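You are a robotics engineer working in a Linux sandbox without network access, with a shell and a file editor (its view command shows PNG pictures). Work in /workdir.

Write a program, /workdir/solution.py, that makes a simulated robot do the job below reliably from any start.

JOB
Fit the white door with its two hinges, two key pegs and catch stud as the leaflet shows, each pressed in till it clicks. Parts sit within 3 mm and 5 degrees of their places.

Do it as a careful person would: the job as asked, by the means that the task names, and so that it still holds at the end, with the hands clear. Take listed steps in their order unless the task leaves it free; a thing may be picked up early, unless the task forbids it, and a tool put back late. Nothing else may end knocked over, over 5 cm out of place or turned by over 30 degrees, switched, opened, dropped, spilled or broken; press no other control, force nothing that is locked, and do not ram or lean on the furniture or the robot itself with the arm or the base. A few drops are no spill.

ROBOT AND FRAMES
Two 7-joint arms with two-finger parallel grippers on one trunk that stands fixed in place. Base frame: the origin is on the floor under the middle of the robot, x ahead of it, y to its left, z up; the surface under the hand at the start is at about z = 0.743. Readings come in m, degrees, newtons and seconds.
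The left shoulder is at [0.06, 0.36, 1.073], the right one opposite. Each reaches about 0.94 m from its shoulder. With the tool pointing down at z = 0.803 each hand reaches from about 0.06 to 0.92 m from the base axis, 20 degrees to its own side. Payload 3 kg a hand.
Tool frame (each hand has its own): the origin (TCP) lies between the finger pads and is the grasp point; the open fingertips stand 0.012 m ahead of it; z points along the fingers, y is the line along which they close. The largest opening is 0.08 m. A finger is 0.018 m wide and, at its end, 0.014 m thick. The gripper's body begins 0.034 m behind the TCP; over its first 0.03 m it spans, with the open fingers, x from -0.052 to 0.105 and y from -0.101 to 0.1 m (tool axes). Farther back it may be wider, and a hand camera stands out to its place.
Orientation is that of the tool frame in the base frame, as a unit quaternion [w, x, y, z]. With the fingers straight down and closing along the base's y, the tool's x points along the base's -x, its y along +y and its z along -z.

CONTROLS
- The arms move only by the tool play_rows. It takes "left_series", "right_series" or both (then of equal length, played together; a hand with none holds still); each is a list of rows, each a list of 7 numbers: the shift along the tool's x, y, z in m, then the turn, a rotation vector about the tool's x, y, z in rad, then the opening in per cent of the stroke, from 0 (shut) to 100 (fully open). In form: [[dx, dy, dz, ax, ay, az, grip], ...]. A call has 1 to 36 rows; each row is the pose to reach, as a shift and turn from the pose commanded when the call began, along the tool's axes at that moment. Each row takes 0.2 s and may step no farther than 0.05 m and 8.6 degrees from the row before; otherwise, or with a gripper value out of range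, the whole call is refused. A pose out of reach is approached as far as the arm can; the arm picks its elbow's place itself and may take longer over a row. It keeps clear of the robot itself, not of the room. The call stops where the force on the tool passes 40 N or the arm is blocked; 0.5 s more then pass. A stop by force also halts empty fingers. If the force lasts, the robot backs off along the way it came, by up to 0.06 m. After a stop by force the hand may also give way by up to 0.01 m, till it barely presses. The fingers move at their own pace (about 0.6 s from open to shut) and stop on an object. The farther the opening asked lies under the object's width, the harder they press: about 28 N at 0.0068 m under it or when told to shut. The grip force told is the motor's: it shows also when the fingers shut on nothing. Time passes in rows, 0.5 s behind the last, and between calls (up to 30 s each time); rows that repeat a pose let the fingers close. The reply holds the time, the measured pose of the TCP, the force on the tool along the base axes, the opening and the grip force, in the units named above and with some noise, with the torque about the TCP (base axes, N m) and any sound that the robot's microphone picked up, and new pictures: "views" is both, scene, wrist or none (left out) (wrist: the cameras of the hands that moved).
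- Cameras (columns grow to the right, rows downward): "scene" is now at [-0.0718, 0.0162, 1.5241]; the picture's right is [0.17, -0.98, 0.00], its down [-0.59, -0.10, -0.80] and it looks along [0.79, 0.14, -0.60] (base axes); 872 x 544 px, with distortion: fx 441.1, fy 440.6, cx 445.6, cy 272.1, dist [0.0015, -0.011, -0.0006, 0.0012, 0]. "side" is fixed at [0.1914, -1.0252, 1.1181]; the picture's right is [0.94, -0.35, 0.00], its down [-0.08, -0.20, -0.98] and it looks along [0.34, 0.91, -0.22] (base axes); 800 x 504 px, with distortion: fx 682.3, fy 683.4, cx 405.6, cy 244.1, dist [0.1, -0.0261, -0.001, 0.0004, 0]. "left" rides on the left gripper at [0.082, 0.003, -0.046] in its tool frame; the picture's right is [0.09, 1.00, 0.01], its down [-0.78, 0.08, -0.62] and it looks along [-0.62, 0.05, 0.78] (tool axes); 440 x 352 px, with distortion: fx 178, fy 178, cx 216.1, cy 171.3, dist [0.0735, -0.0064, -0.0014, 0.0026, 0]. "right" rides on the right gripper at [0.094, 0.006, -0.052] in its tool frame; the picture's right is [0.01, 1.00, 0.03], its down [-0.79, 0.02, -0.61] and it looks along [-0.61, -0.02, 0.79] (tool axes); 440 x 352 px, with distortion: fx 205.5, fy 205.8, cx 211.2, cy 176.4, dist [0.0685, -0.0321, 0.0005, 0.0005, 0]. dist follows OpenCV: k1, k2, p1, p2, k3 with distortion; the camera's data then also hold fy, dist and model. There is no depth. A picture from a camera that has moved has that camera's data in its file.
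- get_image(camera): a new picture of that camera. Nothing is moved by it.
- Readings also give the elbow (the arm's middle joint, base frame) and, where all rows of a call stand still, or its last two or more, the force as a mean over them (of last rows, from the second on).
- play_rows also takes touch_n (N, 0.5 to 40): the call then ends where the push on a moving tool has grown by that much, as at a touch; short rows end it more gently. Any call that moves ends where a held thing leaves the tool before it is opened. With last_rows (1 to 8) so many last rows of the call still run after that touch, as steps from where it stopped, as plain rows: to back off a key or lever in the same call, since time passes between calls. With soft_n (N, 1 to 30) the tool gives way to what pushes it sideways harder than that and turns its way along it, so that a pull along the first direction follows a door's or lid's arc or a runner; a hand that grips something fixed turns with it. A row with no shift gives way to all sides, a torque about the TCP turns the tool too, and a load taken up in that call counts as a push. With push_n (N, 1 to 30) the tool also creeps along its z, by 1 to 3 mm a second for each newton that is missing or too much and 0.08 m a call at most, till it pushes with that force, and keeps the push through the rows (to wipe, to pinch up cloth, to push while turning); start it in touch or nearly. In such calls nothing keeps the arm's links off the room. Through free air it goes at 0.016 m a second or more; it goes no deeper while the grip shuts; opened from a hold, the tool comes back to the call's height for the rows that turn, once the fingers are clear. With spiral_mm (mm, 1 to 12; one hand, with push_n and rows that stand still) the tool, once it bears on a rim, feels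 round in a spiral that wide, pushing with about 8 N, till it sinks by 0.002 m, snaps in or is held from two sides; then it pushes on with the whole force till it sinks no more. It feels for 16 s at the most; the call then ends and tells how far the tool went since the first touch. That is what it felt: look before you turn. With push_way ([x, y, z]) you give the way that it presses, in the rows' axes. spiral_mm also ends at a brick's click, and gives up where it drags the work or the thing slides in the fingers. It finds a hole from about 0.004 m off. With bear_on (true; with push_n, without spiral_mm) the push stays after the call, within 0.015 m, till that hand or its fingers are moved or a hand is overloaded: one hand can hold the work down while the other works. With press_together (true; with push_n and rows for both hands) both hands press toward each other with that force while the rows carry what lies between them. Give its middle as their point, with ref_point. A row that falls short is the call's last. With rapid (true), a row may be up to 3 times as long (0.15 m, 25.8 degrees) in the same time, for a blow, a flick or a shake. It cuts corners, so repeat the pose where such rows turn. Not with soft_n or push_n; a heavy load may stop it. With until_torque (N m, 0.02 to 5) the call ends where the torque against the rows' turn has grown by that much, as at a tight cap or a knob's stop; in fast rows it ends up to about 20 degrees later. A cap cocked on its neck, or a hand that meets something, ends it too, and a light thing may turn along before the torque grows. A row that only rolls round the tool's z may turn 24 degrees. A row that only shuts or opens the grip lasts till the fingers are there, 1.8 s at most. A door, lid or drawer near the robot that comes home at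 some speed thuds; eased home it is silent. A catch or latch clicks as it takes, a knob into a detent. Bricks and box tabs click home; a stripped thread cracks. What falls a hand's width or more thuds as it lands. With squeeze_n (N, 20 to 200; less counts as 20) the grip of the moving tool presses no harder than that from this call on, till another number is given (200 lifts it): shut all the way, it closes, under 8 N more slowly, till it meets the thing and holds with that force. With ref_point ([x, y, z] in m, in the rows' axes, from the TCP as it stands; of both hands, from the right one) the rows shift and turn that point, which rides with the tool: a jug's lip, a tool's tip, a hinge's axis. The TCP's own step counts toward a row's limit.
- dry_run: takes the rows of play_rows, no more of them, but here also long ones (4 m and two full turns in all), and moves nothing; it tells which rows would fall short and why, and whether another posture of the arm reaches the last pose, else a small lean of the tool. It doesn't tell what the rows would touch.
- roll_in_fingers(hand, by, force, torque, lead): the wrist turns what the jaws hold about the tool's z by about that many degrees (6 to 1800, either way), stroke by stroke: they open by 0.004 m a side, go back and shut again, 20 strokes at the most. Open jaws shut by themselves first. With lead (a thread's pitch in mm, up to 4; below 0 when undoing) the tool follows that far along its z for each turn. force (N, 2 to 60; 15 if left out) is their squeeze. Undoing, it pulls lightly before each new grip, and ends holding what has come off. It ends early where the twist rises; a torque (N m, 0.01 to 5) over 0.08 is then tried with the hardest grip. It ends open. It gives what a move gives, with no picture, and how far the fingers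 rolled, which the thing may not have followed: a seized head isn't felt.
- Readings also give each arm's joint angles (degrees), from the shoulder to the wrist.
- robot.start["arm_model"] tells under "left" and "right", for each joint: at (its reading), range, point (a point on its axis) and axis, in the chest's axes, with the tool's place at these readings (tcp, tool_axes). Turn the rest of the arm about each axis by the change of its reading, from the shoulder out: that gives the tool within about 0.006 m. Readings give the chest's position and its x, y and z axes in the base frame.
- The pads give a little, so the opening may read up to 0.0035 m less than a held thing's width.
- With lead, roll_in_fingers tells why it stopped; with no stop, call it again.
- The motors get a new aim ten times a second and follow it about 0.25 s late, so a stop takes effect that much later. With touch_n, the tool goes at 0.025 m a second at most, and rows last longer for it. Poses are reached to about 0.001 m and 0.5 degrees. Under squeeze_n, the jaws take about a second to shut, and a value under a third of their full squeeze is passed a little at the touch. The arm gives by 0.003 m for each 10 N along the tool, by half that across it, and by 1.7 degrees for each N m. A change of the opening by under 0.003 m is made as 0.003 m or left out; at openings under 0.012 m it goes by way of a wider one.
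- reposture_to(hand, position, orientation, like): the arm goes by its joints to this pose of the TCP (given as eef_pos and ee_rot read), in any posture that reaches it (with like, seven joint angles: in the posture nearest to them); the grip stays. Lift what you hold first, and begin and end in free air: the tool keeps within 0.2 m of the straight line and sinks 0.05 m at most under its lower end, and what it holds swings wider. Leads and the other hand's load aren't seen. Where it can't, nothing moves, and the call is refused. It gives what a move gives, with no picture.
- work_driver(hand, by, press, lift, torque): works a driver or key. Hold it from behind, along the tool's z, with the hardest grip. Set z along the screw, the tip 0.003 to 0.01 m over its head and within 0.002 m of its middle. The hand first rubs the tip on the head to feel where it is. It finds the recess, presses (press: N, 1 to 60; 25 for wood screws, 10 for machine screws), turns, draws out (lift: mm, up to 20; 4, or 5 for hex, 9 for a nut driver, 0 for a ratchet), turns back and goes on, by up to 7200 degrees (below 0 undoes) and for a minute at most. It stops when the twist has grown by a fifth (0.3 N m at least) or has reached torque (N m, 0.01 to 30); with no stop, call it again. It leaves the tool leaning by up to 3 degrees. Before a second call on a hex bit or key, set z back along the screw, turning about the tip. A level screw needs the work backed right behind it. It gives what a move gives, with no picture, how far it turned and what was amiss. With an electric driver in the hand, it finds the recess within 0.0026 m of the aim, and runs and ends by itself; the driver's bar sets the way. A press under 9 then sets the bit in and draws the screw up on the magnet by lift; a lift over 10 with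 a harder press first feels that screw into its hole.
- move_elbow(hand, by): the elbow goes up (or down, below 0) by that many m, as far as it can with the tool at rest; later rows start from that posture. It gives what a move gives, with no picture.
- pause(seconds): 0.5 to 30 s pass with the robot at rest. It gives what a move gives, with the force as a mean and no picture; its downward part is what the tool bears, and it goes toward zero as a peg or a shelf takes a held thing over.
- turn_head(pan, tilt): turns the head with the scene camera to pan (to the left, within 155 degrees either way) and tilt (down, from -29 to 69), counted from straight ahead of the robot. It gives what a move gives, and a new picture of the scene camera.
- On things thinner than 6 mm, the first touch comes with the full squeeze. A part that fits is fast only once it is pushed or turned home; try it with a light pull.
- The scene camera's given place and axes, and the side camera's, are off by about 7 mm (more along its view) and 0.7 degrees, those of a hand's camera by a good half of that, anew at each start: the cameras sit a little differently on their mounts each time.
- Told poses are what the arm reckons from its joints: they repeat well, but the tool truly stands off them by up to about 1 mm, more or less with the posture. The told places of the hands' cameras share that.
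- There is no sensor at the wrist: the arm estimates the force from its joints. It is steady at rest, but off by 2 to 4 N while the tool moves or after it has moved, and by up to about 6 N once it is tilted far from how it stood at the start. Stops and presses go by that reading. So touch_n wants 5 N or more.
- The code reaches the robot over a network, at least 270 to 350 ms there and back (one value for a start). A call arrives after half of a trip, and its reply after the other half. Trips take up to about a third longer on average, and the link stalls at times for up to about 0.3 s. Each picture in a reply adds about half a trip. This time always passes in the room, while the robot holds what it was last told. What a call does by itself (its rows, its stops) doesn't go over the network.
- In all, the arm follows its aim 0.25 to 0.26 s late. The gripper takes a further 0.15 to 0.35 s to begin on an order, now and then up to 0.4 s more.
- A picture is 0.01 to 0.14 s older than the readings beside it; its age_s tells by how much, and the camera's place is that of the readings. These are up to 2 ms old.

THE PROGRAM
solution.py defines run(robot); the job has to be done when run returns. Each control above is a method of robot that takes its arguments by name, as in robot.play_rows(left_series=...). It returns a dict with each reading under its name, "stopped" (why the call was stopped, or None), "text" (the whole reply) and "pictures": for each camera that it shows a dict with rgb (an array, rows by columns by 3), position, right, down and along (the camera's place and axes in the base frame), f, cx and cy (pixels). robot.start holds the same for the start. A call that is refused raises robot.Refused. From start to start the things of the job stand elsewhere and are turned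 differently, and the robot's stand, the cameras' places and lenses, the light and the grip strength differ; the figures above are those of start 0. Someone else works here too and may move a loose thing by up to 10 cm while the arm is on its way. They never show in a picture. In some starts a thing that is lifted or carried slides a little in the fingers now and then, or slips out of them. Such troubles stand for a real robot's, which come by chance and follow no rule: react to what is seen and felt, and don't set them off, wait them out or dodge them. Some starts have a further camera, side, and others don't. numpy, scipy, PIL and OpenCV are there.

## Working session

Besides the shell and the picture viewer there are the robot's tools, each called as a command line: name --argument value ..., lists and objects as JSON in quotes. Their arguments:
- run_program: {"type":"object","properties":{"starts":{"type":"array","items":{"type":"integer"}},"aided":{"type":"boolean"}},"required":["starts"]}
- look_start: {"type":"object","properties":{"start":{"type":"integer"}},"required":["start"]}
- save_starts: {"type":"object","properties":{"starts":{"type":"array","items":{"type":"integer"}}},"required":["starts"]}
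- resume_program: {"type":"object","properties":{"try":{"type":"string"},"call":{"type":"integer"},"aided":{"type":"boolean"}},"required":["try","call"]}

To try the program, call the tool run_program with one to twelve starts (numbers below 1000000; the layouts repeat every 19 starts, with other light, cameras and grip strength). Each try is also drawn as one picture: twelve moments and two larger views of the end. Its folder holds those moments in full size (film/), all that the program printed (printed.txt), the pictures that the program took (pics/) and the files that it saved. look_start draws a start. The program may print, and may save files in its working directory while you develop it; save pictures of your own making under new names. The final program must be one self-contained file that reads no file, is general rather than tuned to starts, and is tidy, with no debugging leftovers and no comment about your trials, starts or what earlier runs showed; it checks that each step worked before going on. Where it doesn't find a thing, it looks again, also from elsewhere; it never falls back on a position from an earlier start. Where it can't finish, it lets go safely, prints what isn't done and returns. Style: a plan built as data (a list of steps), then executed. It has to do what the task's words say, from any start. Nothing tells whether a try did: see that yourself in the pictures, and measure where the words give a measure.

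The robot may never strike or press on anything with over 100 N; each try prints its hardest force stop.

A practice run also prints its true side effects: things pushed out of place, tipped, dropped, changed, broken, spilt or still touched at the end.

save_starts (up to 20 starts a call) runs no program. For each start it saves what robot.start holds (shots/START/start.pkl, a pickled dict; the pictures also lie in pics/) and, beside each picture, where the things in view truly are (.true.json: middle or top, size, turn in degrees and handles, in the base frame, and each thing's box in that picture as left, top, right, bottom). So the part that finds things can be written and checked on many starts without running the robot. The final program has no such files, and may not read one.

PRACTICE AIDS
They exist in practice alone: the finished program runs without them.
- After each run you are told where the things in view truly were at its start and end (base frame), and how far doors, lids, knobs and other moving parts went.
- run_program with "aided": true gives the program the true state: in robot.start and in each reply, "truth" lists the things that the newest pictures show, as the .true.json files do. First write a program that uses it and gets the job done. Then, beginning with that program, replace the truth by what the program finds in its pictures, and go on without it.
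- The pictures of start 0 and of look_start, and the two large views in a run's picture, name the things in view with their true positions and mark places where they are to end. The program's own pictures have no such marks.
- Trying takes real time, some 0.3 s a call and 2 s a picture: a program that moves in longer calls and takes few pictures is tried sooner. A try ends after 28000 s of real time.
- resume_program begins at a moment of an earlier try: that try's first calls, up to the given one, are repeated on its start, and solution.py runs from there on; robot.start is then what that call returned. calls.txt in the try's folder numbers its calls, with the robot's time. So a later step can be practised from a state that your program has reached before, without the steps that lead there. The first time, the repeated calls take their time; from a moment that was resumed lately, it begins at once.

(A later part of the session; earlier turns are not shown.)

run_program --starts '[8,10,11,16,17,18]' --aided true

```text
start 8: the program ran to its end; ended at 143 s after 65 calls; force stops 0; side effects: none; picture: runs/008_start8/film.png
truly, at the start (base frame, m): catch stud middle [0.608, -0.313, 0.755], turned 137.0 degrees; key peg middle [0.753, -0.25, 0.756], turned -126.0 degrees; key peg middle [0.699, -0.344, 0.756], turned -9.0 degrees; cup hinge middle [0.69, 0.321, 0.756], turned -54.0 degrees; cup hinge middle [0.821, 0.291, 0.756], turned 123.0 degrees; key cupboard door middle [0.753, 0.001, 0.756], turned -96.0 degrees
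truly, at the end (base frame, m): catch stud middle [0.608, -0.313, 0.755], turned 137.0 degrees; key peg middle [0.753, -0.25, 0.756], turned -126.0 degrees; key peg middle [0.699, -0.344, 0.756], turned -9.0 degrees; cup hinge middle [0.69, 0.321, 0.756], turned -54.0 degrees; cup hinge middle [0.821, 0.291, 0.756], turned 123.0 degrees
right [7.533e-01 6.000e-04 7.454e-01] -6.18 43 0.1
left [7.536e-01 7.000e-04 7.460e-01] -6.24 42 0.12

start 10: the program ran to its end; ended at 143 s after 65 calls; force stops 0; side effects: none; picture: runs/008_start10/film.png
truly, at the start (base frame, m): catch stud middle [0.608, -0.098, 0.75], turned 149.0 degrees; key peg middle [0.661, -0.146, 0.751], turned -169.0 degrees; key peg middle [0.897, -0.057, 0.751], turned -111.0 degrees; cup hinge middle [0.836, 0.476, 0.752], turned 176.0 degrees; cup hinge middle [0.615, 0.495, 0.752], turned -51.0 degrees; key cupboard door middle [0.723, 0.172, 0.751], turned -84.0 degrees
truly, at the end (base frame, m): catch stud middle [0.608, -0.098, 0.75], turned 149.0 degrees; key peg middle [0.661, -0.146, 0.751], turned -169.0 degrees; key peg middle [0.897, -0.057, 0.751], turned -111.0 degrees; cup hinge middle [0.836, 0.476, 0.752], turned 176.0 degrees; cup hinge middle [0.615, 0.495, 0.752], turned -51.0 degrees
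right [0.7229 0.1722 0.7421] 5.62 46 0.12
left [0.7227 0.1723 0.7424] 5.64 36 0.13

start 11: the program ran to its end; ended at 144 s after 65 calls; force stops 0; side effects: none; picture: runs/008_start11/film.png
truly, at the start (base frame, m): catch stud middle [0.677, -0.32, 0.745], turned -85.0 degrees; key peg middle [0.743, -0.311, 0.747], turned -116.0 degrees; key peg middle [0.616, -0.287, 0.747], turned -170.0 degrees; cup hinge middle [0.695, 0.351, 0.747], turned -22.0 degrees; cup hinge middle [0.926, 0.359, 0.747], turned 151.0 degrees; key cupboard door middle [0.741, 0.024, 0.746], turned -97.0 degrees
truly, at the end (base frame, m): catch stud middle [0.677, -0.32, 0.745], turned -85.0 degrees; key peg middle [0.743, -0.311, 0.747], turned -116.0 degrees; key peg middle [0.616, -0.287, 0.747], turned -170.0 degrees; cup hinge middle [0.695, 0.351, 0.747], turned -22.0 degrees; cup hinge middle [0.926, 0.359, 0.747], turned 151.0 degrees
right [0.7412 0.0243 0.7377] -6.97 40 0.23
left [0.7405 0.0241 0.7362] -7.07 46 0.13

start 16: the program ran to its end; ended at 151 s after 65 calls; force stops 0; side effects: none; picture: runs/008_start16/film.png
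truly, at the start (base frame, m): catch stud middle [0.901, -0.141, 0.745], turned -16.0 degrees; key peg middle [0.622, -0.083, 0.746], turned -152.0 degrees; key peg middle [0.729, -0.05, 0.746], turned -120.0 degrees; cup hinge middle [0.82, 0.539, 0.746], turned 159.0 degrees; cup hinge middle [0.668, 0.484, 0.746], turned 34.0 degrees; key cupboard door middle [0.741, 0.193, 0.746], turned -83.0 degrees
truly, at the end (base frame, m): catch stud middle [0.901, -0.141, 0.745], turned -16.0 degrees; key peg middle [0.622, -0.083, 0.746], turned -152.0 degrees; key peg middle [0.729, -0.05, 0.746], turned -120.0 degrees; cup hinge middle [0.82, 0.539, 0.746], turned 159.0 degrees; cup hinge middle [0.668, 0.484, 0.746], turned 34.0 degrees
right [0.741  0.1931 0.7367] 7.39 47 0.16
left [0.7407 0.1928 0.7373] 7.35 42 0.14

start 17: the program ran to its end; ended at 142 s after 65 calls; force stops 0; side effects: none; picture: runs/008_start17/film.png
truly, at the start (base frame, m): catch stud middle [0.713, -0.009, 0.741], turned -124.0 degrees; key peg middle [0.74, -0.124, 0.742], turned -44.0 degrees; key peg middle [0.594, -0.067, 0.742], turned 147.0 degrees; cup hinge middle [0.591, 0.485, 0.742], turned 101.0 degrees; cup hinge middle [0.715, 0.568, 0.742], turned -37.0 degrees; key cupboard door middle [0.692, 0.219, 0.742], turned -82.0 degrees
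truly, at the end (base frame, m): catch stud middle [0.713, -0.009, 0.741], turned -124.0 degrees; key peg middle [0.74, -0.124, 0.742], turned -44.0 degrees; key peg middle [0.594, -0.067, 0.742], turned 147.0 degrees; cup hinge middle [0.591, 0.485, 0.742], turned 101.0 degrees; cup hinge middle [0.715, 0.568, 0.742], turned -37.0 degrees
right [0.6925 0.2184 0.7335] 7.99 43 0.16
left [0.6928 0.2187 0.7331] 8.13 42 0.17

start 18: the program ran to its end; ended at 147 s after 65 calls; force stops 0; side effects: none; picture: runs/008_start18/film.png
truly, at the start (base frame, m): catch stud middle [0.825, -0.141, 0.744], turned -145.0 degrees; key peg middle [0.867, -0.084, 0.745], turned -102.0 degrees; key peg middle [0.612, -0.143, 0.745], turned -117.0 degrees; cup hinge middle [0.6, 0.48, 0.745], turned 119.0 degrees; cup hinge middle [0.715, 0.493, 0.745], turned -177.0 degrees; key cupboard door middle [0.7, 0.21, 0.745], turned -82.0 degrees; fittings leaflet middle [0.961, 0.36, 0.868], turned -70.0 degrees; clogged element middle [0.802, -0.539, 0.815], turned -82.0 degrees
truly, at the end (base frame, m): catch stud middle [0.825, -0.141, 0.744], turned -145.0 degrees; key peg middle [0.867, -0.084, 0.745], turned -102.0 degrees; key peg middle [0.612, -0.143, 0.745], turned -117.0 degrees; cup hinge middle [0.6, 0.48, 0.745], turned 119.0 degrees; cup hinge middle [0.715, 0.493, 0.745], turned -177.0 degrees
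right [0.6998 0.2102 0.7362] 8.14 50 0.22
left [0.7004 0.21   0.7365] 8.24 41 0.22
```

```bash
cd /workdir && ls -la . src dev runs && cat src/a_base.py src/b_kit.py
```

```text
.:
total 84
drwxr-xr-x  8 agent agent  4096 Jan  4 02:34 .
drwxr-xr-x 22 root  root   4096 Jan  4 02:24 ..
drwxr-xr-x  2 agent agent  4096 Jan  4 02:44 dev
drwxr-xr-x  2 agent agent  4096 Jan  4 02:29 pics
drwxr-xr-x 24 agent agent  4096 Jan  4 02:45 runs
drwxr-xr-x 41 agent agent  4096 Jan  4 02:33 shots
-rw-r--r--  1 agent agent 45628 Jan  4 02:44 solution.py
drwxr-xr-x  2 agent agent  4096 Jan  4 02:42 src
drwxr-xr-x  3 agent agent  4096 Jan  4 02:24 start0
-rw-r--r--  1 agent agent   861 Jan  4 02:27 tools_list.py

dev:
total 84
drwxr-xr-x 2 agent agent  4096 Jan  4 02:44 .
drwxr-xr-x 8 agent agent  4096 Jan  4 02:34 ..
-rw-r--r-- 1 agent agent 42976 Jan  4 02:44 core.py
-rw-r--r-- 1 agent agent  1212 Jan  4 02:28 ex1.py
-rw-r--r-- 1 agent agent  1408 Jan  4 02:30 ex2.py
-rw-r--r-- 1 agent agent  2652 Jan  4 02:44 ex3.py
-rw-r--r-- 1 agent agent  2214 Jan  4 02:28 lib0.py
-rw-r--r-- 1 agent agent  2593 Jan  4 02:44 logs.py
-rw-r--r-- 1 agent agent   967 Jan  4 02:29 mont.py
-rw-r--r-- 1 agent agent  1602 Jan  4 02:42 t_find.py
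-rw-r--r-- 1 agent agent  1487 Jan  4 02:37 util.py

runs:
total 96
drwxr-xr-x 24 agent agent 4096 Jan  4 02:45 .
drwxr-xr-x  8 agent agent 4096 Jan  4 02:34 ..
drwxr-xr-x  3 agent agent 4096 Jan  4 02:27 002_start1
drwxr-xr-x  4 agent agent 4096 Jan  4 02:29 003_start1
drwxr-xr-x  4 agent agent 4096 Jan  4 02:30 004_start1
drwxr-xr-x  4 agent agent 4096 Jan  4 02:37 006_start1
drwxr-xr-x  4 agent agent 4096 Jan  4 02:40 007_start0
drwxr-xr-x  4 agent agent 4096 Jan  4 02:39 007_start12
drwxr-xr-x  4 agent agent 4096 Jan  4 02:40 007_start13
drwxr-xr-x  4 agent agent 4096 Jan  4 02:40 007_start14
drwxr-xr-x  4 agent agent 4096 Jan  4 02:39 007_start15
drwxr-xr-x  4 agent agent 4096 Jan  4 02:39 007_start2
drwxr-xr-x  4 agent agent 4096 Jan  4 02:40 007_start3
drwxr-xr-x  4 agent agent 4096 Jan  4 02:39 007_start4
drwxr-xr-x  4 agent agent 4096 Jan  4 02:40 007_start5
drwxr-xr-x  4 agent agent 4096 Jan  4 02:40 007_start6
drwxr-xr-x  4 agent agent 4096 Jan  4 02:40 007_start7
drwxr-xr-x  4 agent agent 4096 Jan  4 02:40 007_start9
drwxr-xr-x  4 agent agent 4096 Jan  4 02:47 008_start10
drwxr-xr-x  4 agent agent 4096 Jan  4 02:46 008_start11
drwxr-xr-x  4 agent agent 4096 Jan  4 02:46 008_start16
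drwxr-xr-x  4 agent agent 4096 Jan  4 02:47 008_start17
drwxr-xr-x  4 agent agent 4096 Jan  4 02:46 008_start18
drwxr-xr-x  4 agent agent 4096 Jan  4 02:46 008_start8

src:
total 64
drwxr-xr-x 2 agent agent  4096 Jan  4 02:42 .
drwxr-xr-x 8 agent agent  4096 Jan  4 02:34 ..
-rw-r--r-- 1 agent agent  4255 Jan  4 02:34 a_base.py
-rw-r--r-- 1 agent agent  4166 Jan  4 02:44 b_kit.py
-rw-r--r-- 1 agent agent 14043 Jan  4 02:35 c_arm.py
-rw-r--r-- 1 agent agent  7752 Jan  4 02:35 d_view.py
-rw-r--r-- 1 agent agent 12760 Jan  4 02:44 e_find.py
"""Fits a key cupboard door with its catch stud, two key pegs and two cup hinges.

All work is reckoned in the bench frame, which is measured anew from the door's holes:
its origin is on the table under the door's middle, x points to the hinge side, z up.
A part's own frame has z along its axis, from the end that goes into the door.
"""
import itertools
from dataclasses import dataclass, field

import cv2
import numpy as np
from scipy import ndimage
from scipy.optimize import least_squares
from scipy.spatial.transform import Rotation

MM = 0.001
X, Y, Z = np.eye(3)


class Trouble(Exception):
    """A step did not go as planned."""


# ---------------------------------------------------------------- geometry

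def shift(x=0.0, y=0.0, z=0.0):
    pose = np.eye(4)
    pose[:3, 3] = x, y, z
    return pose


def turn(axis, degrees):
    pose = np.eye(4)
    pose[:3, :3] = cv2.Rodrigues(np.asarray(axis, float) * np.radians(degrees))[0]
    return pose


def nudge(six):
    """The pose made of a shift in mm and a rotation vector in degrees."""
    pose = turn(six[3:], 1.0)
    pose[:3, 3] = np.asarray(six[:3]) * MM
    return pose


def inverse(pose):
    return np.linalg.inv(pose)


def apply(pose, points):
    """Points (n, 3) carried by one pose, or by each pose of a stack."""
    points = np.asarray(points, float)
    if pose.ndim == 2:
        return points @ pose[:3, :3].T + pose[:3, 3]
    return points @ pose[:, :3, :3].transpose(0, 2, 1) + pose[:, None, :3, 3]


def rotvec(pose):
    return Rotation.from_matrix(pose[..., :3, :3]).as_rotvec()


def length(vectors):
    return np.linalg.norm(vectors, axis=-1)


def heading(vector):
    return np.degrees(np.arctan2(vector[1], vector[0]))


def angle_between(a, b):
    return np.degrees(np.arccos(np.clip(np.dot(a, b) / (length(a) * length(b)), -1, 1)))


def gap(a, b):
    """Distance in m and angle in degrees between two poses."""
    return length(a[:3, 3] - b[:3, 3]), np.degrees(length(rotvec(inverse(a) @ b)))


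def blend(a, b, share):
    step = inverse(a) @ b
    return a @ shift(*step[:3, 3] * share) @ turn(np.degrees(rotvec(step)), share)


@dataclass
class Box:
    pose: np.ndarray
    half: np.ndarray

    @staticmethod
    def spanning(xs, ys, zs):
        """The box between the given bounds in mm."""
        bounds = np.array([xs, ys, zs], float) * MM
        return Box(shift(*bounds.mean(1)), np.ptp(bounds, axis=1) / 2)

    def moved(self, pose):
        return Box(pose @ self.pose, self.half)

    def grown(self, by):
        return Box(self.pose, self.half + by)

    def corners(self):
        return apply(self.pose, np.array(list(itertools.product((-1, 1), repeat=3))) * self.half)

    def skin(self, spacing):
        """Points that cover the box's surface."""
        ticks = [np.linspace(-1, 1, int(np.ceil(2 * h / spacing)) + 1) for h in self.half]
        grid = np.array(list(itertools.product(*ticks)))
        return apply(self.pose, grid[np.abs(grid).max(1) == 1] * self.half)

    def distance(self, points):
        out = np.abs((points - self.pose[:3, 3]) @ self.pose[:3, :3]) - self.half
        deepest = np.maximum(np.maximum(out[..., 0], out[..., 1]), out[..., 2])
        out = np.maximum(out, 0)
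        return np.sqrt(np.einsum('...i,...i', out, out)) + np.minimum(deepest, 0)

    def hides(self, eye, points):
        """Which of the points lie in or behind the box as seen from the eye."""
        start = (eye - self.pose[:3, 3]) @ self.pose[:3, :3]
        way = (points - eye) @ self.pose[:3, :3] + 1e-12
        a, b = (-self.half - start) / way, (self.half - start) / way
        enters, leaves = np.minimum(a, b).max(-1), np.maximum(a, b).min(-1)
        return (enters < leaves) & (enters < 1) & (leaves > 0)


def clearance(points, boxes, radii=0.0, cap=0.05):
    """For each set of spheres (sets, n, 3), its least distance from the boxes, up to the cap."""
    least = np.full(len(points), cap)
    middle = points.mean(1)
    reach = (length(points - middle[:, None]) + radii).max(1)
    for box in boxes:
        near = np.flatnonzero(box.distance(middle) - reach < least)
        if len(near):
            least[near] = np.minimum(least[near], (box.distance(points[near]) - radii).min(1))
    return least


# ---------------------------------------------------------------- the door, its bench and the fittings

DOOR_TOP = 18 * MM
PANEL_TOP = 10 * MM
STUD_HOLE = (-102, 0, 7)
PEG_HOLES = [(35, 0, 10), (-35, 0, 10)]
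CUP_HOLES = [(102.5, -130, 35), (102.5, 130, 35)]
DOWEL_HOLES = [(x - 8, y + side, 8) for x, y, _ in CUP_HOLES for side in (-26, 26)]
HOLES = np.array([STUD_HOLE, *PEG_HOLES, *CUP_HOLES, *DOWEL_HOLES]) * MM

TABLE_FRONT = -0.2
LEAST_SCORE = 0.2
TABLE = Box.spanning((-205, 600), (-1500, 520), (-60, 0))
DOOR = Box.spanning((-125, 125), (-200, 200), (0, 18))
PANELS = Box.spanning((-125, 125), (-200, 200), (0, PANEL_TOP / MM))
RAILS = ([Box.spanning(xs, (-200, 200), (0, 18)) for xs in ((-125, -75), (75, 125))]
         + [Box.spanning((-125, 125), ys, (0, 18)) for ys in ((-200, -150), (-28, 28), (150, 200))])
JIG = ([Box.spanning((86 * a, 141 * a), (161 * b, 216 * b), (0, 11.5)) for a in (-1, 1) for b in (-1, 1)]
       + [Box.spanning((-75, 75), (-312, -268), (0, 18))])
ROOM = [Box.spanning((-1500, 900), (490, 900), (-700, 1500)),
        Box.spanning((420, 900), (-1500, 900), (-700, 1500)),
        Box.spanning((-150, 600), (-1500, -640), (0, 200)),
        Box.spanning((120, 600), (-1500, -560), (0, 320))]

LEAFLET_LEAN = 27
LEAFLET = Box.spanning((0, 150), (-210, 210), (0, 297)).moved(turn(Y, LEAFLET_LEAN))


def turned_pieces(profile, x=0.0, y=0.0):
    """The convex pieces of a round body with the given (height, diameter) profile in mm."""
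    angles = np.linspace(0, 2 * np.pi, 20, endpoint=False)
    rings = [np.stack([x + d / 2 * np.cos(angles), y + d / 2 * np.sin(angles), z + 0 * angles], 1) * MM
             for z, d in profile]
    return [np.vstack(pair) for pair in zip(rings, rings[1:]) if pair[0][0, 2] != pair[1][0, 2]]


@dataclass(eq=False)
class Kind:
    """A kind of fitting. Its rests are the poses in which it can stay on a level top, the usual one first."""
    name: str
    pieces: list
    rests: list
    tall: float
    sunk: float
    creased: bool = False

    def __post_init__(self):
        self.points = np.vstack(self.pieces)
        self.middle = np.array([0, 0, self.tall / 2])
        self.boxes = [Box(shift(*(p.min(0) + p.max(0)) / 2), np.ptp(p, axis=0) / 2) for p in self.pieces]
        centred = [rest @ shift(*-self.middle) for rest in self.rests]
        self.rests = [shift(z=-apply(rest, self.points)[:, 2].min()) @ rest for rest in centred]

    def resting(self, x, y, yaw, rest=0):
        return shift(x, y, floor_at(x, y)) @ turn(Z, yaw) @ self.rests[rest]

    def seat(self, hole):
        return shift(hole[0] * MM, hole[1] * MM, DOOR_TOP - self.sunk)


def floor_at(x, y):
    """Height of what lies under that place."""
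    tops = [box.pose[2, 3] + box.half[2] for box in (PANELS, *RAILS, *JIG)
            if box.distance(np.array([x, y, MM])) < 0]
    return max(tops, default=0.0)


STUD = Kind('catch stud',
            turned_pieces([(0, 3.7), (2, 6.7), (11, 6.7), (11, 16), (22.5, 16), (22.5, 6.5), (27, 6.5),
                           (30, 10.5), (37, 3)]),
            [turn(Y, -90)], 37 * MM, 11 * MM)
PEG = Kind('key peg',
           turned_pieces([(0, 6), (2.5, 9.7), (11, 9.7), (11, 18), (16, 18), (21, 13), (41, 13), (46, 21),
                          (49.5, 21), (53, 13)]),
           [turn(Y, -87.3), turn(Y, 180)], 53 * MM, 11 * MM)
HINGE = Kind('cup hinge',
             [Box.spanning((0.5, 15.5), (-8.5, 8.5), (26, 87)).corners(),
              Box.spanning((3, 13), (-6, 6), (13, 26)).corners(),
              np.vstack([p for y in (-26, 26) for p in turned_pieces([(11.5, 16), (13, 16)], -8, y)]),
              *turned_pieces([(0, 31), (2, 34), (13, 34)]),
              *[np.vstack(turned_pieces([(2.5, 5), (4.5, 7.5), (11.5, 7.5)], -8, y)) for y in (-26, 26)]],
             [turn(Y, -102), np.eye(4), turn(Z, 180) @ turn(Y, 91)], 87 * MM, 11.5 * MM, creased=True)


@dataclass(eq=False)
class Part:
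    kind: Kind
    pose: np.ndarray
    rest: int = 0
    score: float = 0.0

    @property
    def middle(self):
        return apply(self.pose, self.kind.middle)

    def boxes(self):
        return [box.moved(self.pose) for box in self.kind.boxes]
```

```bash
cd /workdir && cat src/c_arm.py dev/ex3.py
```

```text
# ---------------------------------------------------------------- the arms

STROKE = 0.08
HAND_BODY = [Box.spanning((-21, 21), (-102, 102), (-50, -34)),
             Box.spanning((-31, 31), (-104, 104), (-145, -50)),
             Box.spanning((-52, -25), (-20, 20), (-95, -47))]
DOWN = np.diag([-1.0, 1.0, -1.0, 1.0])


def finger_boxes(opening):
    inner = opening / MM / 2
    return [box for s in (-1, 1) for box in (
        Box.spanning((-9, 9), (s * inner, s * (inner + 14)), (-7, 12)),
        Box.spanning((-10.5, 10.5), (s * (inner + 4), s * (inner + 20)), (-17, -7)),
        Box.spanning((-10.5, 10.5), (s * (inner + 2), s * (inner + 27)), (-34, -17)))]


def attitude(yaw, tilt=0.0, lean=0.0):
    """Fingers down, turned by yaw; tilt swings them away from the camera, lean sideways."""
    return turn(Z, yaw) @ turn(X, lean) @ turn(Y, -tilt) @ DOWN


class Arm:
    """One arm: its kinematics, what it may bump into, and its moves, in the bench frame."""

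    def __init__(self, cell, name):
        self.cell, self.name = cell, name
        start = cell.robot.start
        model = start['arm_model'][name]
        self.at, self.limits = np.array(model['at']), np.array(model['range']).T
        self.points, self.axes = np.array(model['point']), np.array(model['axis'])
        self.axes /= length(self.axes)[:, None]
        self.spin = np.array([np.cross(np.eye(3), axis) for axis in self.axes])
        self.chest = shift(*start['chest position'])
        self.chest[:3, :3] = np.transpose(start['chest axes'])
        self.tool = shift(*model['tcp'])
        self.tool[:3, :3] = Rotation.from_matrix(np.transpose(model['tool_axes'])).as_matrix()
        self.side = 1 if name == 'left' else -1
        self.bench = np.eye(4)
        self.lens_fix = np.eye(4)
        self.opening = STROKE
        self.load = []
        picture = start['pictures'].get(name) or cell.robot.get_image(camera=name)['pictures'][name]
        self.told_lens = inverse(self.pose) @ told_camera(picture)
        housing = apply(self.told_lens, [0, 0, -0.01])
        skin = np.vstack([box.skin(0.016) for box in HAND_BODY])
        skin = skin[np.min([box.distance(skin) for box in HAND_BODY], axis=0) > -MM]
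        self.shell = np.vstack([skin, np.linspace([0.03, 0, -0.095], housing, 6)])
        self.shell_radii = np.r_[np.zeros(len(skin)), np.full(5, 0.01), 0.023]

    # readings

    def reading(self, key):
        return self.cell.state[f'{self.name}_{key}']

    @property
    def pose(self):
        pose = shift(*self.reading('eef_pos'))
        pose[:3, :3] = Rotation.from_quat(np.roll(self.reading('ee_rot'), -1)).as_matrix()
        return inverse(self.bench) @ pose

    @property
    def joints(self):
        return np.array(self.reading('joint angles'))

    @property
    def force(self):
        return self.bench[:3, :3].T @ self.reading('ft_force')

    @property
    def lens(self):
        return self.told_lens @ self.lens_fix

    @property
    def other(self):
        return self.cell.arms['right' if self.name == 'left' else 'left']

    @property
    def shoulder(self):
        return apply(inverse(self.bench) @ self.chest, self.points[0])

    # kinematics

    def chain(self, joints):
        """For each posture the tool's pose, and a point and the axis of each joint."""
        angles = np.radians(np.atleast_2d(joints) - self.at)[..., None, None]
        turns = np.eye(3) + np.sin(angles) * self.spin + (1 - np.cos(angles)) * (self.spin @ self.spin)
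        root = inverse(self.bench) @ self.chest
        count = len(angles)
        rotation, offset = np.tile(root[:3, :3], (count, 1, 1)), np.tile(root[:3, 3], (count, 1))
        points, axes = np.empty((2, count, 7, 3))
        for j in range(7):
            points[:, j], axes[:, j] = rotation @ self.points[j] + offset, rotation @ self.axes[j]
            rotation = rotation @ turns[:, j]
            offset = points[:, j] - rotation @ self.points[j]
        poses = np.tile(np.eye(4), (count, 1, 1))
        poses[:, :3, :3], poses[:, :3, 3] = rotation, offset
        return poses @ self.tool, points, axes

    def solve(self, goals, joints, rounds=12, swivel=None):
        """Postures for the goals and how far they keep from the joints' ends (below 0: no solution)."""
        joints = np.array(joints, float)
        low, high = self.limits[0] + 4, self.limits[1] - 4
        low[3] = 36
        for k in range(rounds + 1):
            poses, points, axes = self.chain(joints)
            miss = np.hstack([goals[:, :3, 3] - poses[:, :3, 3], 0.3 * rotvec(
                goals[:, :3, :3] @ poses[:, :3, :3].transpose(0, 2, 1))])
            if k == rounds:
                break
            miss *= np.minimum(1, 0.15 / (length(miss) + 1e-9))[:, None]
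            rates = np.concatenate([np.cross(axes, poses[:, None, :3, 3] - points), 0.3 * axes], 2)
            pull = np.zeros_like(joints)
            if swivel is not None and k < rounds - 4:
                pull[:, 2] = np.clip(0.5 * np.radians(swivel - joints[:, 2]), -0.3, 0.3)
                miss -= np.einsum('njk,nj->nk', rates, pull)
            gram = rates.transpose(0, 2, 1) @ rates + 2e-4 * np.eye(6)
            step = pull + (rates @ np.linalg.solve(gram, miss[..., None]))[..., 0]
            joints += np.degrees(step * np.minimum(1, 0.6 / (np.abs(step).max(1) + 1e-9))[:, None])
            if swivel is not None:
                middle = self.limits[:, 6].mean()
                joints[:, 6] = (joints[:, 6] - middle + 180) % 360 + middle - 180
            joints[:, :6] = np.clip(joints[:, :6], low[:6], high[:6])
        room = np.minimum(joints - low, high - joints).min(1)
        return joints, np.where(length(miss) < MM, room - 1, -1)

    # collisions

    def links(self, joints):
        """Spheres that cover the arm's links: centres (n, k, 3) and radii."""
        poses, p, a = self.chain(joints)
        back = -poses[:, :3, 2]
        inward = -self.side * a[:, 5]
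        bend = p[:, 5] + self.side * 0.384 * a[:, 4]
        spheres = [(p[:, 1] + s * (p[:, 2] - p[:, 1]), 0.07) for s in (0.4, 0.6, 0.8)]
        spheres += [(p[:, 3] + s * a[:, 3], 0.068) for s in (-0.055, 0, 0.055)]
        spheres += [(bend + s * (p[:, 5] - bend), 0.065) for s in (0.2, 0.4)]
        spheres += [(bend + s * (p[:, 5] - bend) + out * inward, 0.052)
                    for s, out in ((0.55, 0.05), (0.7, 0.075), (0.85, 0.08), (1, 0.08), (1, 0.03), (1, -0.005))]
        spheres += [(poses[:, :3, 3] + s * back, 0.052) for s in (0.14, 0.19, 0.245)]
        spheres += [((poses[:, :3, 3] + 0.207 * back + p[:, 5]) / 2, 0.055)]
        return np.stack([c for c, _ in spheres], 1), np.array([r for _, r in spheres]), poses

    def bulk(self, joints):
        """The links' spheres with coarse ones for the hand."""
        centres, radii, poses = self.links(joints)
        hand = [[0, y, -0.075] for y in (-0.07, -0.025, 0.025, 0.07)] + [[0, y, -0.01] for y in (-0.04, 0, 0.04)]
        hand = apply(poses, np.vstack([hand, self.shell[-1]]))
        return np.concatenate([centres, hand], 1), np.r_[radii, [0.055] * 4, [0.028] * 4]

    def hand_room(self, poses, opening, boxes):
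        """Clearance of the fingers and of the hand's body at each pose."""
        fingers = np.vstack([box.skin(0.005 if k % 3 == 0 else 0.011) for k, box in enumerate(finger_boxes(opening))])
        return (clearance(apply(poses, fingers), boxes),
                clearance(apply(poses, self.shell), boxes, self.shell_radii))

    def link_room(self, joints, boxes):
        """Clearance of the links from the boxes and of the whole arm from the other one."""
        centres, radii = self.bulk(joints)
        others, other_radii = self.other.bulk(self.other.joints)
        apart = (length(centres[:, :, None] - others[0]) - radii[:, None] - other_radii).min((1, 2))
        return np.minimum(clearance(centres[:, :-8], boxes, radii[:-8]), apart - 0.015)

    def plan(self, options, opening, boxes, margin=MM):
        """The best feasible one of the options (cost, poses, note), as (poses, note, first posture).

        The arm is to go to an option's first pose freely and through the others in straight lines.
        """
        options = sorted(options, key=lambda option: option[0])
        best, best_cost = None, np.inf
        for first in range(0, len(options), 60):
            batch = options[first:first + 60]
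            if batch[0][0] + 0.5 > best_cost:
                break
            costs, ways = np.array([o[0] for o in batch], float), np.array([o[1] for o in batch])
            fingers, body = (r.reshape(len(batch), -1).min(1)
                             for r in self.hand_room(ways.reshape(-1, 4, 4), opening, boxes))
            costs += 60 * np.maximum(0, 0.02 - body)
            wrists = ways[..., :3, 3] - 0.207 * ways[..., :3, 2]
            chosen = np.flatnonzero((fingers >= margin) & (body >= max(margin, 0.005))
                                    & (length(wrists - self.shoulder).max(1) < 0.81))
            if not len(chosen):
                continue
            swivels = np.tile([0.0, -30.0, 30.0, -60.0, 60.0], len(chosen))
            chosen = np.repeat(chosen, 5)
            seeds = np.tile([15.0, 30.0, 0.0, 100.0, 0.0, 50.0, -45.0], (len(chosen), 1))
            postures, room = self.solve(ways[chosen, 0], seeds, 32, swivels)
            joints, free = postures, self.link_room(postures, boxes)
            for k in range(1, ways.shape[1]):
                joints, more = self.solve(ways[chosen, k], joints, 8)
                room, free = np.minimum(room, more), np.minimum(free, self.link_room(joints, boxes))
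            totals = (costs[chosen] + 0.06 * np.maximum(0, 20 - room) + 40 * np.maximum(0, 0.045 - free)
                      + 0.006 * np.abs(swivels) + 0.003 * length(postures - self.joints))
            totals[(room < 0) | (free < 0.012)] = np.inf
            k = totals.argmin()
            if totals[k] < best_cost:
                best, best_cost = (ways[chosen[k]], batch[chosen[k]][2], postures[k]), totals[k]
        return best

    def way_is_free(self, start, end, boxes):
        """Whether the joints can go straight from one posture to the other."""
        joints = np.linspace(start, end, int(np.abs(end - start).max() / 2.5) + 3)
        poses = self.chain(joints)[0]
        rooms = [self.link_room(joints, boxes), *self.hand_room(poses, self.reading('width'), boxes)]
        if self.load:
            rooms.append(clearance(apply(poses, np.vstack([box.skin(0.01) for box in self.load])), boxes))
        return all(room.min() >= min(0.015, room[0] - 0.002, room[-1] - 0.002) for room in rooms)

    def route(self, end, boxes):
        """Postures that lead to the given one through free air."""
        start = self.joints
        if self.way_is_free(start, end, boxes):
            return [end]
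        for height, back in itertools.product((0.04, 0.09, 0.16, 0.26), (0, 0.06, 0.14)):
            for shares in ([0.5], [0.15, 0.85], [0, 0.5, 1]):
                between = start + np.outer(shares, end - start)
                lifted = shift(-back, -0.6 * back * (self.side > 0), height) @ self.chain(between)[0]
                vias, room = self.solve(lifted, between)
                stops = [start, *vias, end]
                if room.min() >= 0 and all(self.way_is_free(a, b, boxes) for a, b in zip(stops, stops[1:])):
                    return stops[1:]
        raise Trouble(f'no free way for the {self.name} arm')

    # moves

    def travel(self, posture):
        """Goes through free air to the posture."""
        for joints in self.route(posture, self.cell.obstacles()):
            pose = self.bench @ self.chain(joints)[0][0]
            self.cell.call('reposture_to', hand=self.name, position=pose[:3, 3].tolist(), like=joints.tolist(),
                           orientation=np.roll(Rotation.from_matrix(pose[:3, :3]).as_quat(), 1).tolist())
            if gap(self.bench @ self.pose, pose)[0] > 0.01:
                raise Trouble(f'the {self.name} arm did not get through: {self.cell.state["stopped"]}')

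    def move(self, goal=None, opening=None, pace=0.02, wait=0, **options):
        """Goes straight to the goal by at most `pace` a row, then waits for so many rows."""
        if opening is not None:
            self.opening = float(np.clip(opening, 0, STROKE))
        step = np.eye(4) if goal is None else inverse(self.pose) @ goal
        whole = np.r_[step[:3, 3], rotvec(step)]
        count = min(36 - wait, int(max(length(whole[:3]) / pace, length(whole[3:]) / 0.1)) + 1)
        rows = [[*(whole * min(1, (k + 1) / count)).tolist(), 100 * self.opening / STROKE]
                for k in range(count + wait)]
        return self.cell.call('play_rows', **{f'{self.name}_series': rows}, **options)

    def snap(self):
        picture = self.move(wait=1, views='wrist')['pictures'][self.name]
        view = View(picture, inverse(self.bench) @ told_camera(picture) @ self.lens_fix)
        view.screens = self.cell.screens()
        return view

    def look(self, target, distance, yaw=0.0, tilt=0.0, offset=0.0, strict=1.0):
        """Takes a picture of the target, from as near to the wished attitude as is feasible."""
        options = []
        aim = apply(self.lens, [0, -np.sin(np.radians(offset)), np.cos(np.radians(offset))]) - self.lens[:3, 3]
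        for more, swing, tip, lean in itertools.product((1, 1.2, 1.5), range(-180, 180, 15),
                                                        (-15, 0, 12, 25, 40), (-25, 0, 25)):
            pose = shift(*target) @ attitude(yaw + swing, tilt + tip, lean) @ shift(
                *-(self.lens[:3, 3] + aim * distance * more))
            options.append((strict * abs(swing) / 20 + abs(tip) / 12 + abs(lean) / 15 + 6 * (more - 1), [pose], None))
        found = self.plan(options, self.reading('width'), self.cell.obstacles(), margin=0.02)
        if found is None:
            raise Trouble(f'the {self.name} hand cannot get a view')
        self.travel(found[2])
        return self.snap()

import pickle,time
class Cell:
    def __init__(self, robot):
        self.robot, self.state = robot, robot.start
        self.arms = {name: Arm(self, name) for name in ('left', 'right')}
    def call(self, name, **k):
        t=self.state['clock']
        self.state=getattr(self.robot,name)(**k)
        if name=='reposture_to' and (self.state['stopped'] or np.abs(self.arms[k['hand']].joints-k['like']).max()>6):
            print(name,k['hand'],np.round(k['like']),np.round(self.arms[k['hand']].joints-k['like'],1),np.round(np.array(self.state[k['hand']+'_eef_pos'])-k['position'],4),round(self.state['clock']-t,1),self.state['stopped'],{a:b for a,b in self.state.items() if a not in self.robot.start and 'allow' not in a})
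        return self.state
    def obstacles(self):
        return [TABLE.grown(0.04),*ROOM,Box.spanning((0,200),(-350,350),(0,300)).moved(shift(0.13)@turn(Y,25))]
    def screens(self):
        return [b.moved(a.pose) for a in self.arms.values() for b in finger_boxes(a.reading('width'))+HAND_BODY]
def run(robot):
    c=Cell(robot); L,R=c.arms['left'],c.arms['right']
    log={'truth':robot.start.get('truth')}
    for a in (L,R):
        y=a.pose[1,3]
        a.move(shift(0.36,0.3 if a is L else -0.4,1.1)@DOWN,pace=0.04)
    pic=c.call('turn_head',pan=robot.start['head pan, tilt'][0],tilt=42)['pictures']['scene']
    v=View(pic,told_camera(pic))
    sc,bench=spot_door(v,0.743); bench=calibrate([v],bench,(7,0.7))[0]
    log['scene']=pic
    for a in(L,R): a.bench=bench
    for a in(R,L):
        home=a.joints
        s=a.side
        vs=[a.look(t,d,yaw,tilt,10) for t,d,yaw,tilt in [([0,0,.018],0.3,0,-10),([-0.03,0,.018],0.17,0,-10),([0.03,0.05*s,.018],0.22,-70*s,0),([-0.03,0,.018],0.17,-150*s,0),([-0.02,0,.018],0.18,60*s,0),([0.06,0.07*s,.018],0.2,0,10)]]
        b,fix,n,e=calibrate(vs,a.bench); print(a.name,b[:3,3].round(4),heading(b[:3,0]).round(2),n,e.round(2))
        old=a.bench
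        for v in vs: v.screens=[x.moved(inverse(b)@old) for x in v.screens]
        a.bench,a.lens_fix=b,fix
        if a is R: L.bench=b
        sv=[a.look([x,0.3*s,0],0.26,yaw,-15,10) for x,yaw in ((-0.08,0),(0.1,0),(0,50*s),(0,-50*s))]
        cl=[]
        for t in robot.start['truth']:
            if t['name'] in (('cup hinge',) if a is L else ('key peg','catch stud')):
                p=apply(inverse(b),t['centre'])
                cl+=[a.look(p,0.16,yaw,-10,5) for yaw in(-45,45)]
        log[a.name]=dict(bench=b,fix=fix,**{k:[(v.picture,v.pose,[(x.pose,x.half) for x in v.screens]) for v in w] for k,w in(('cal',vs),('survey',sv),('close',cl))})
        a.travel(home)
    pickle.dump(log,open('log.pkl','wb'))
```

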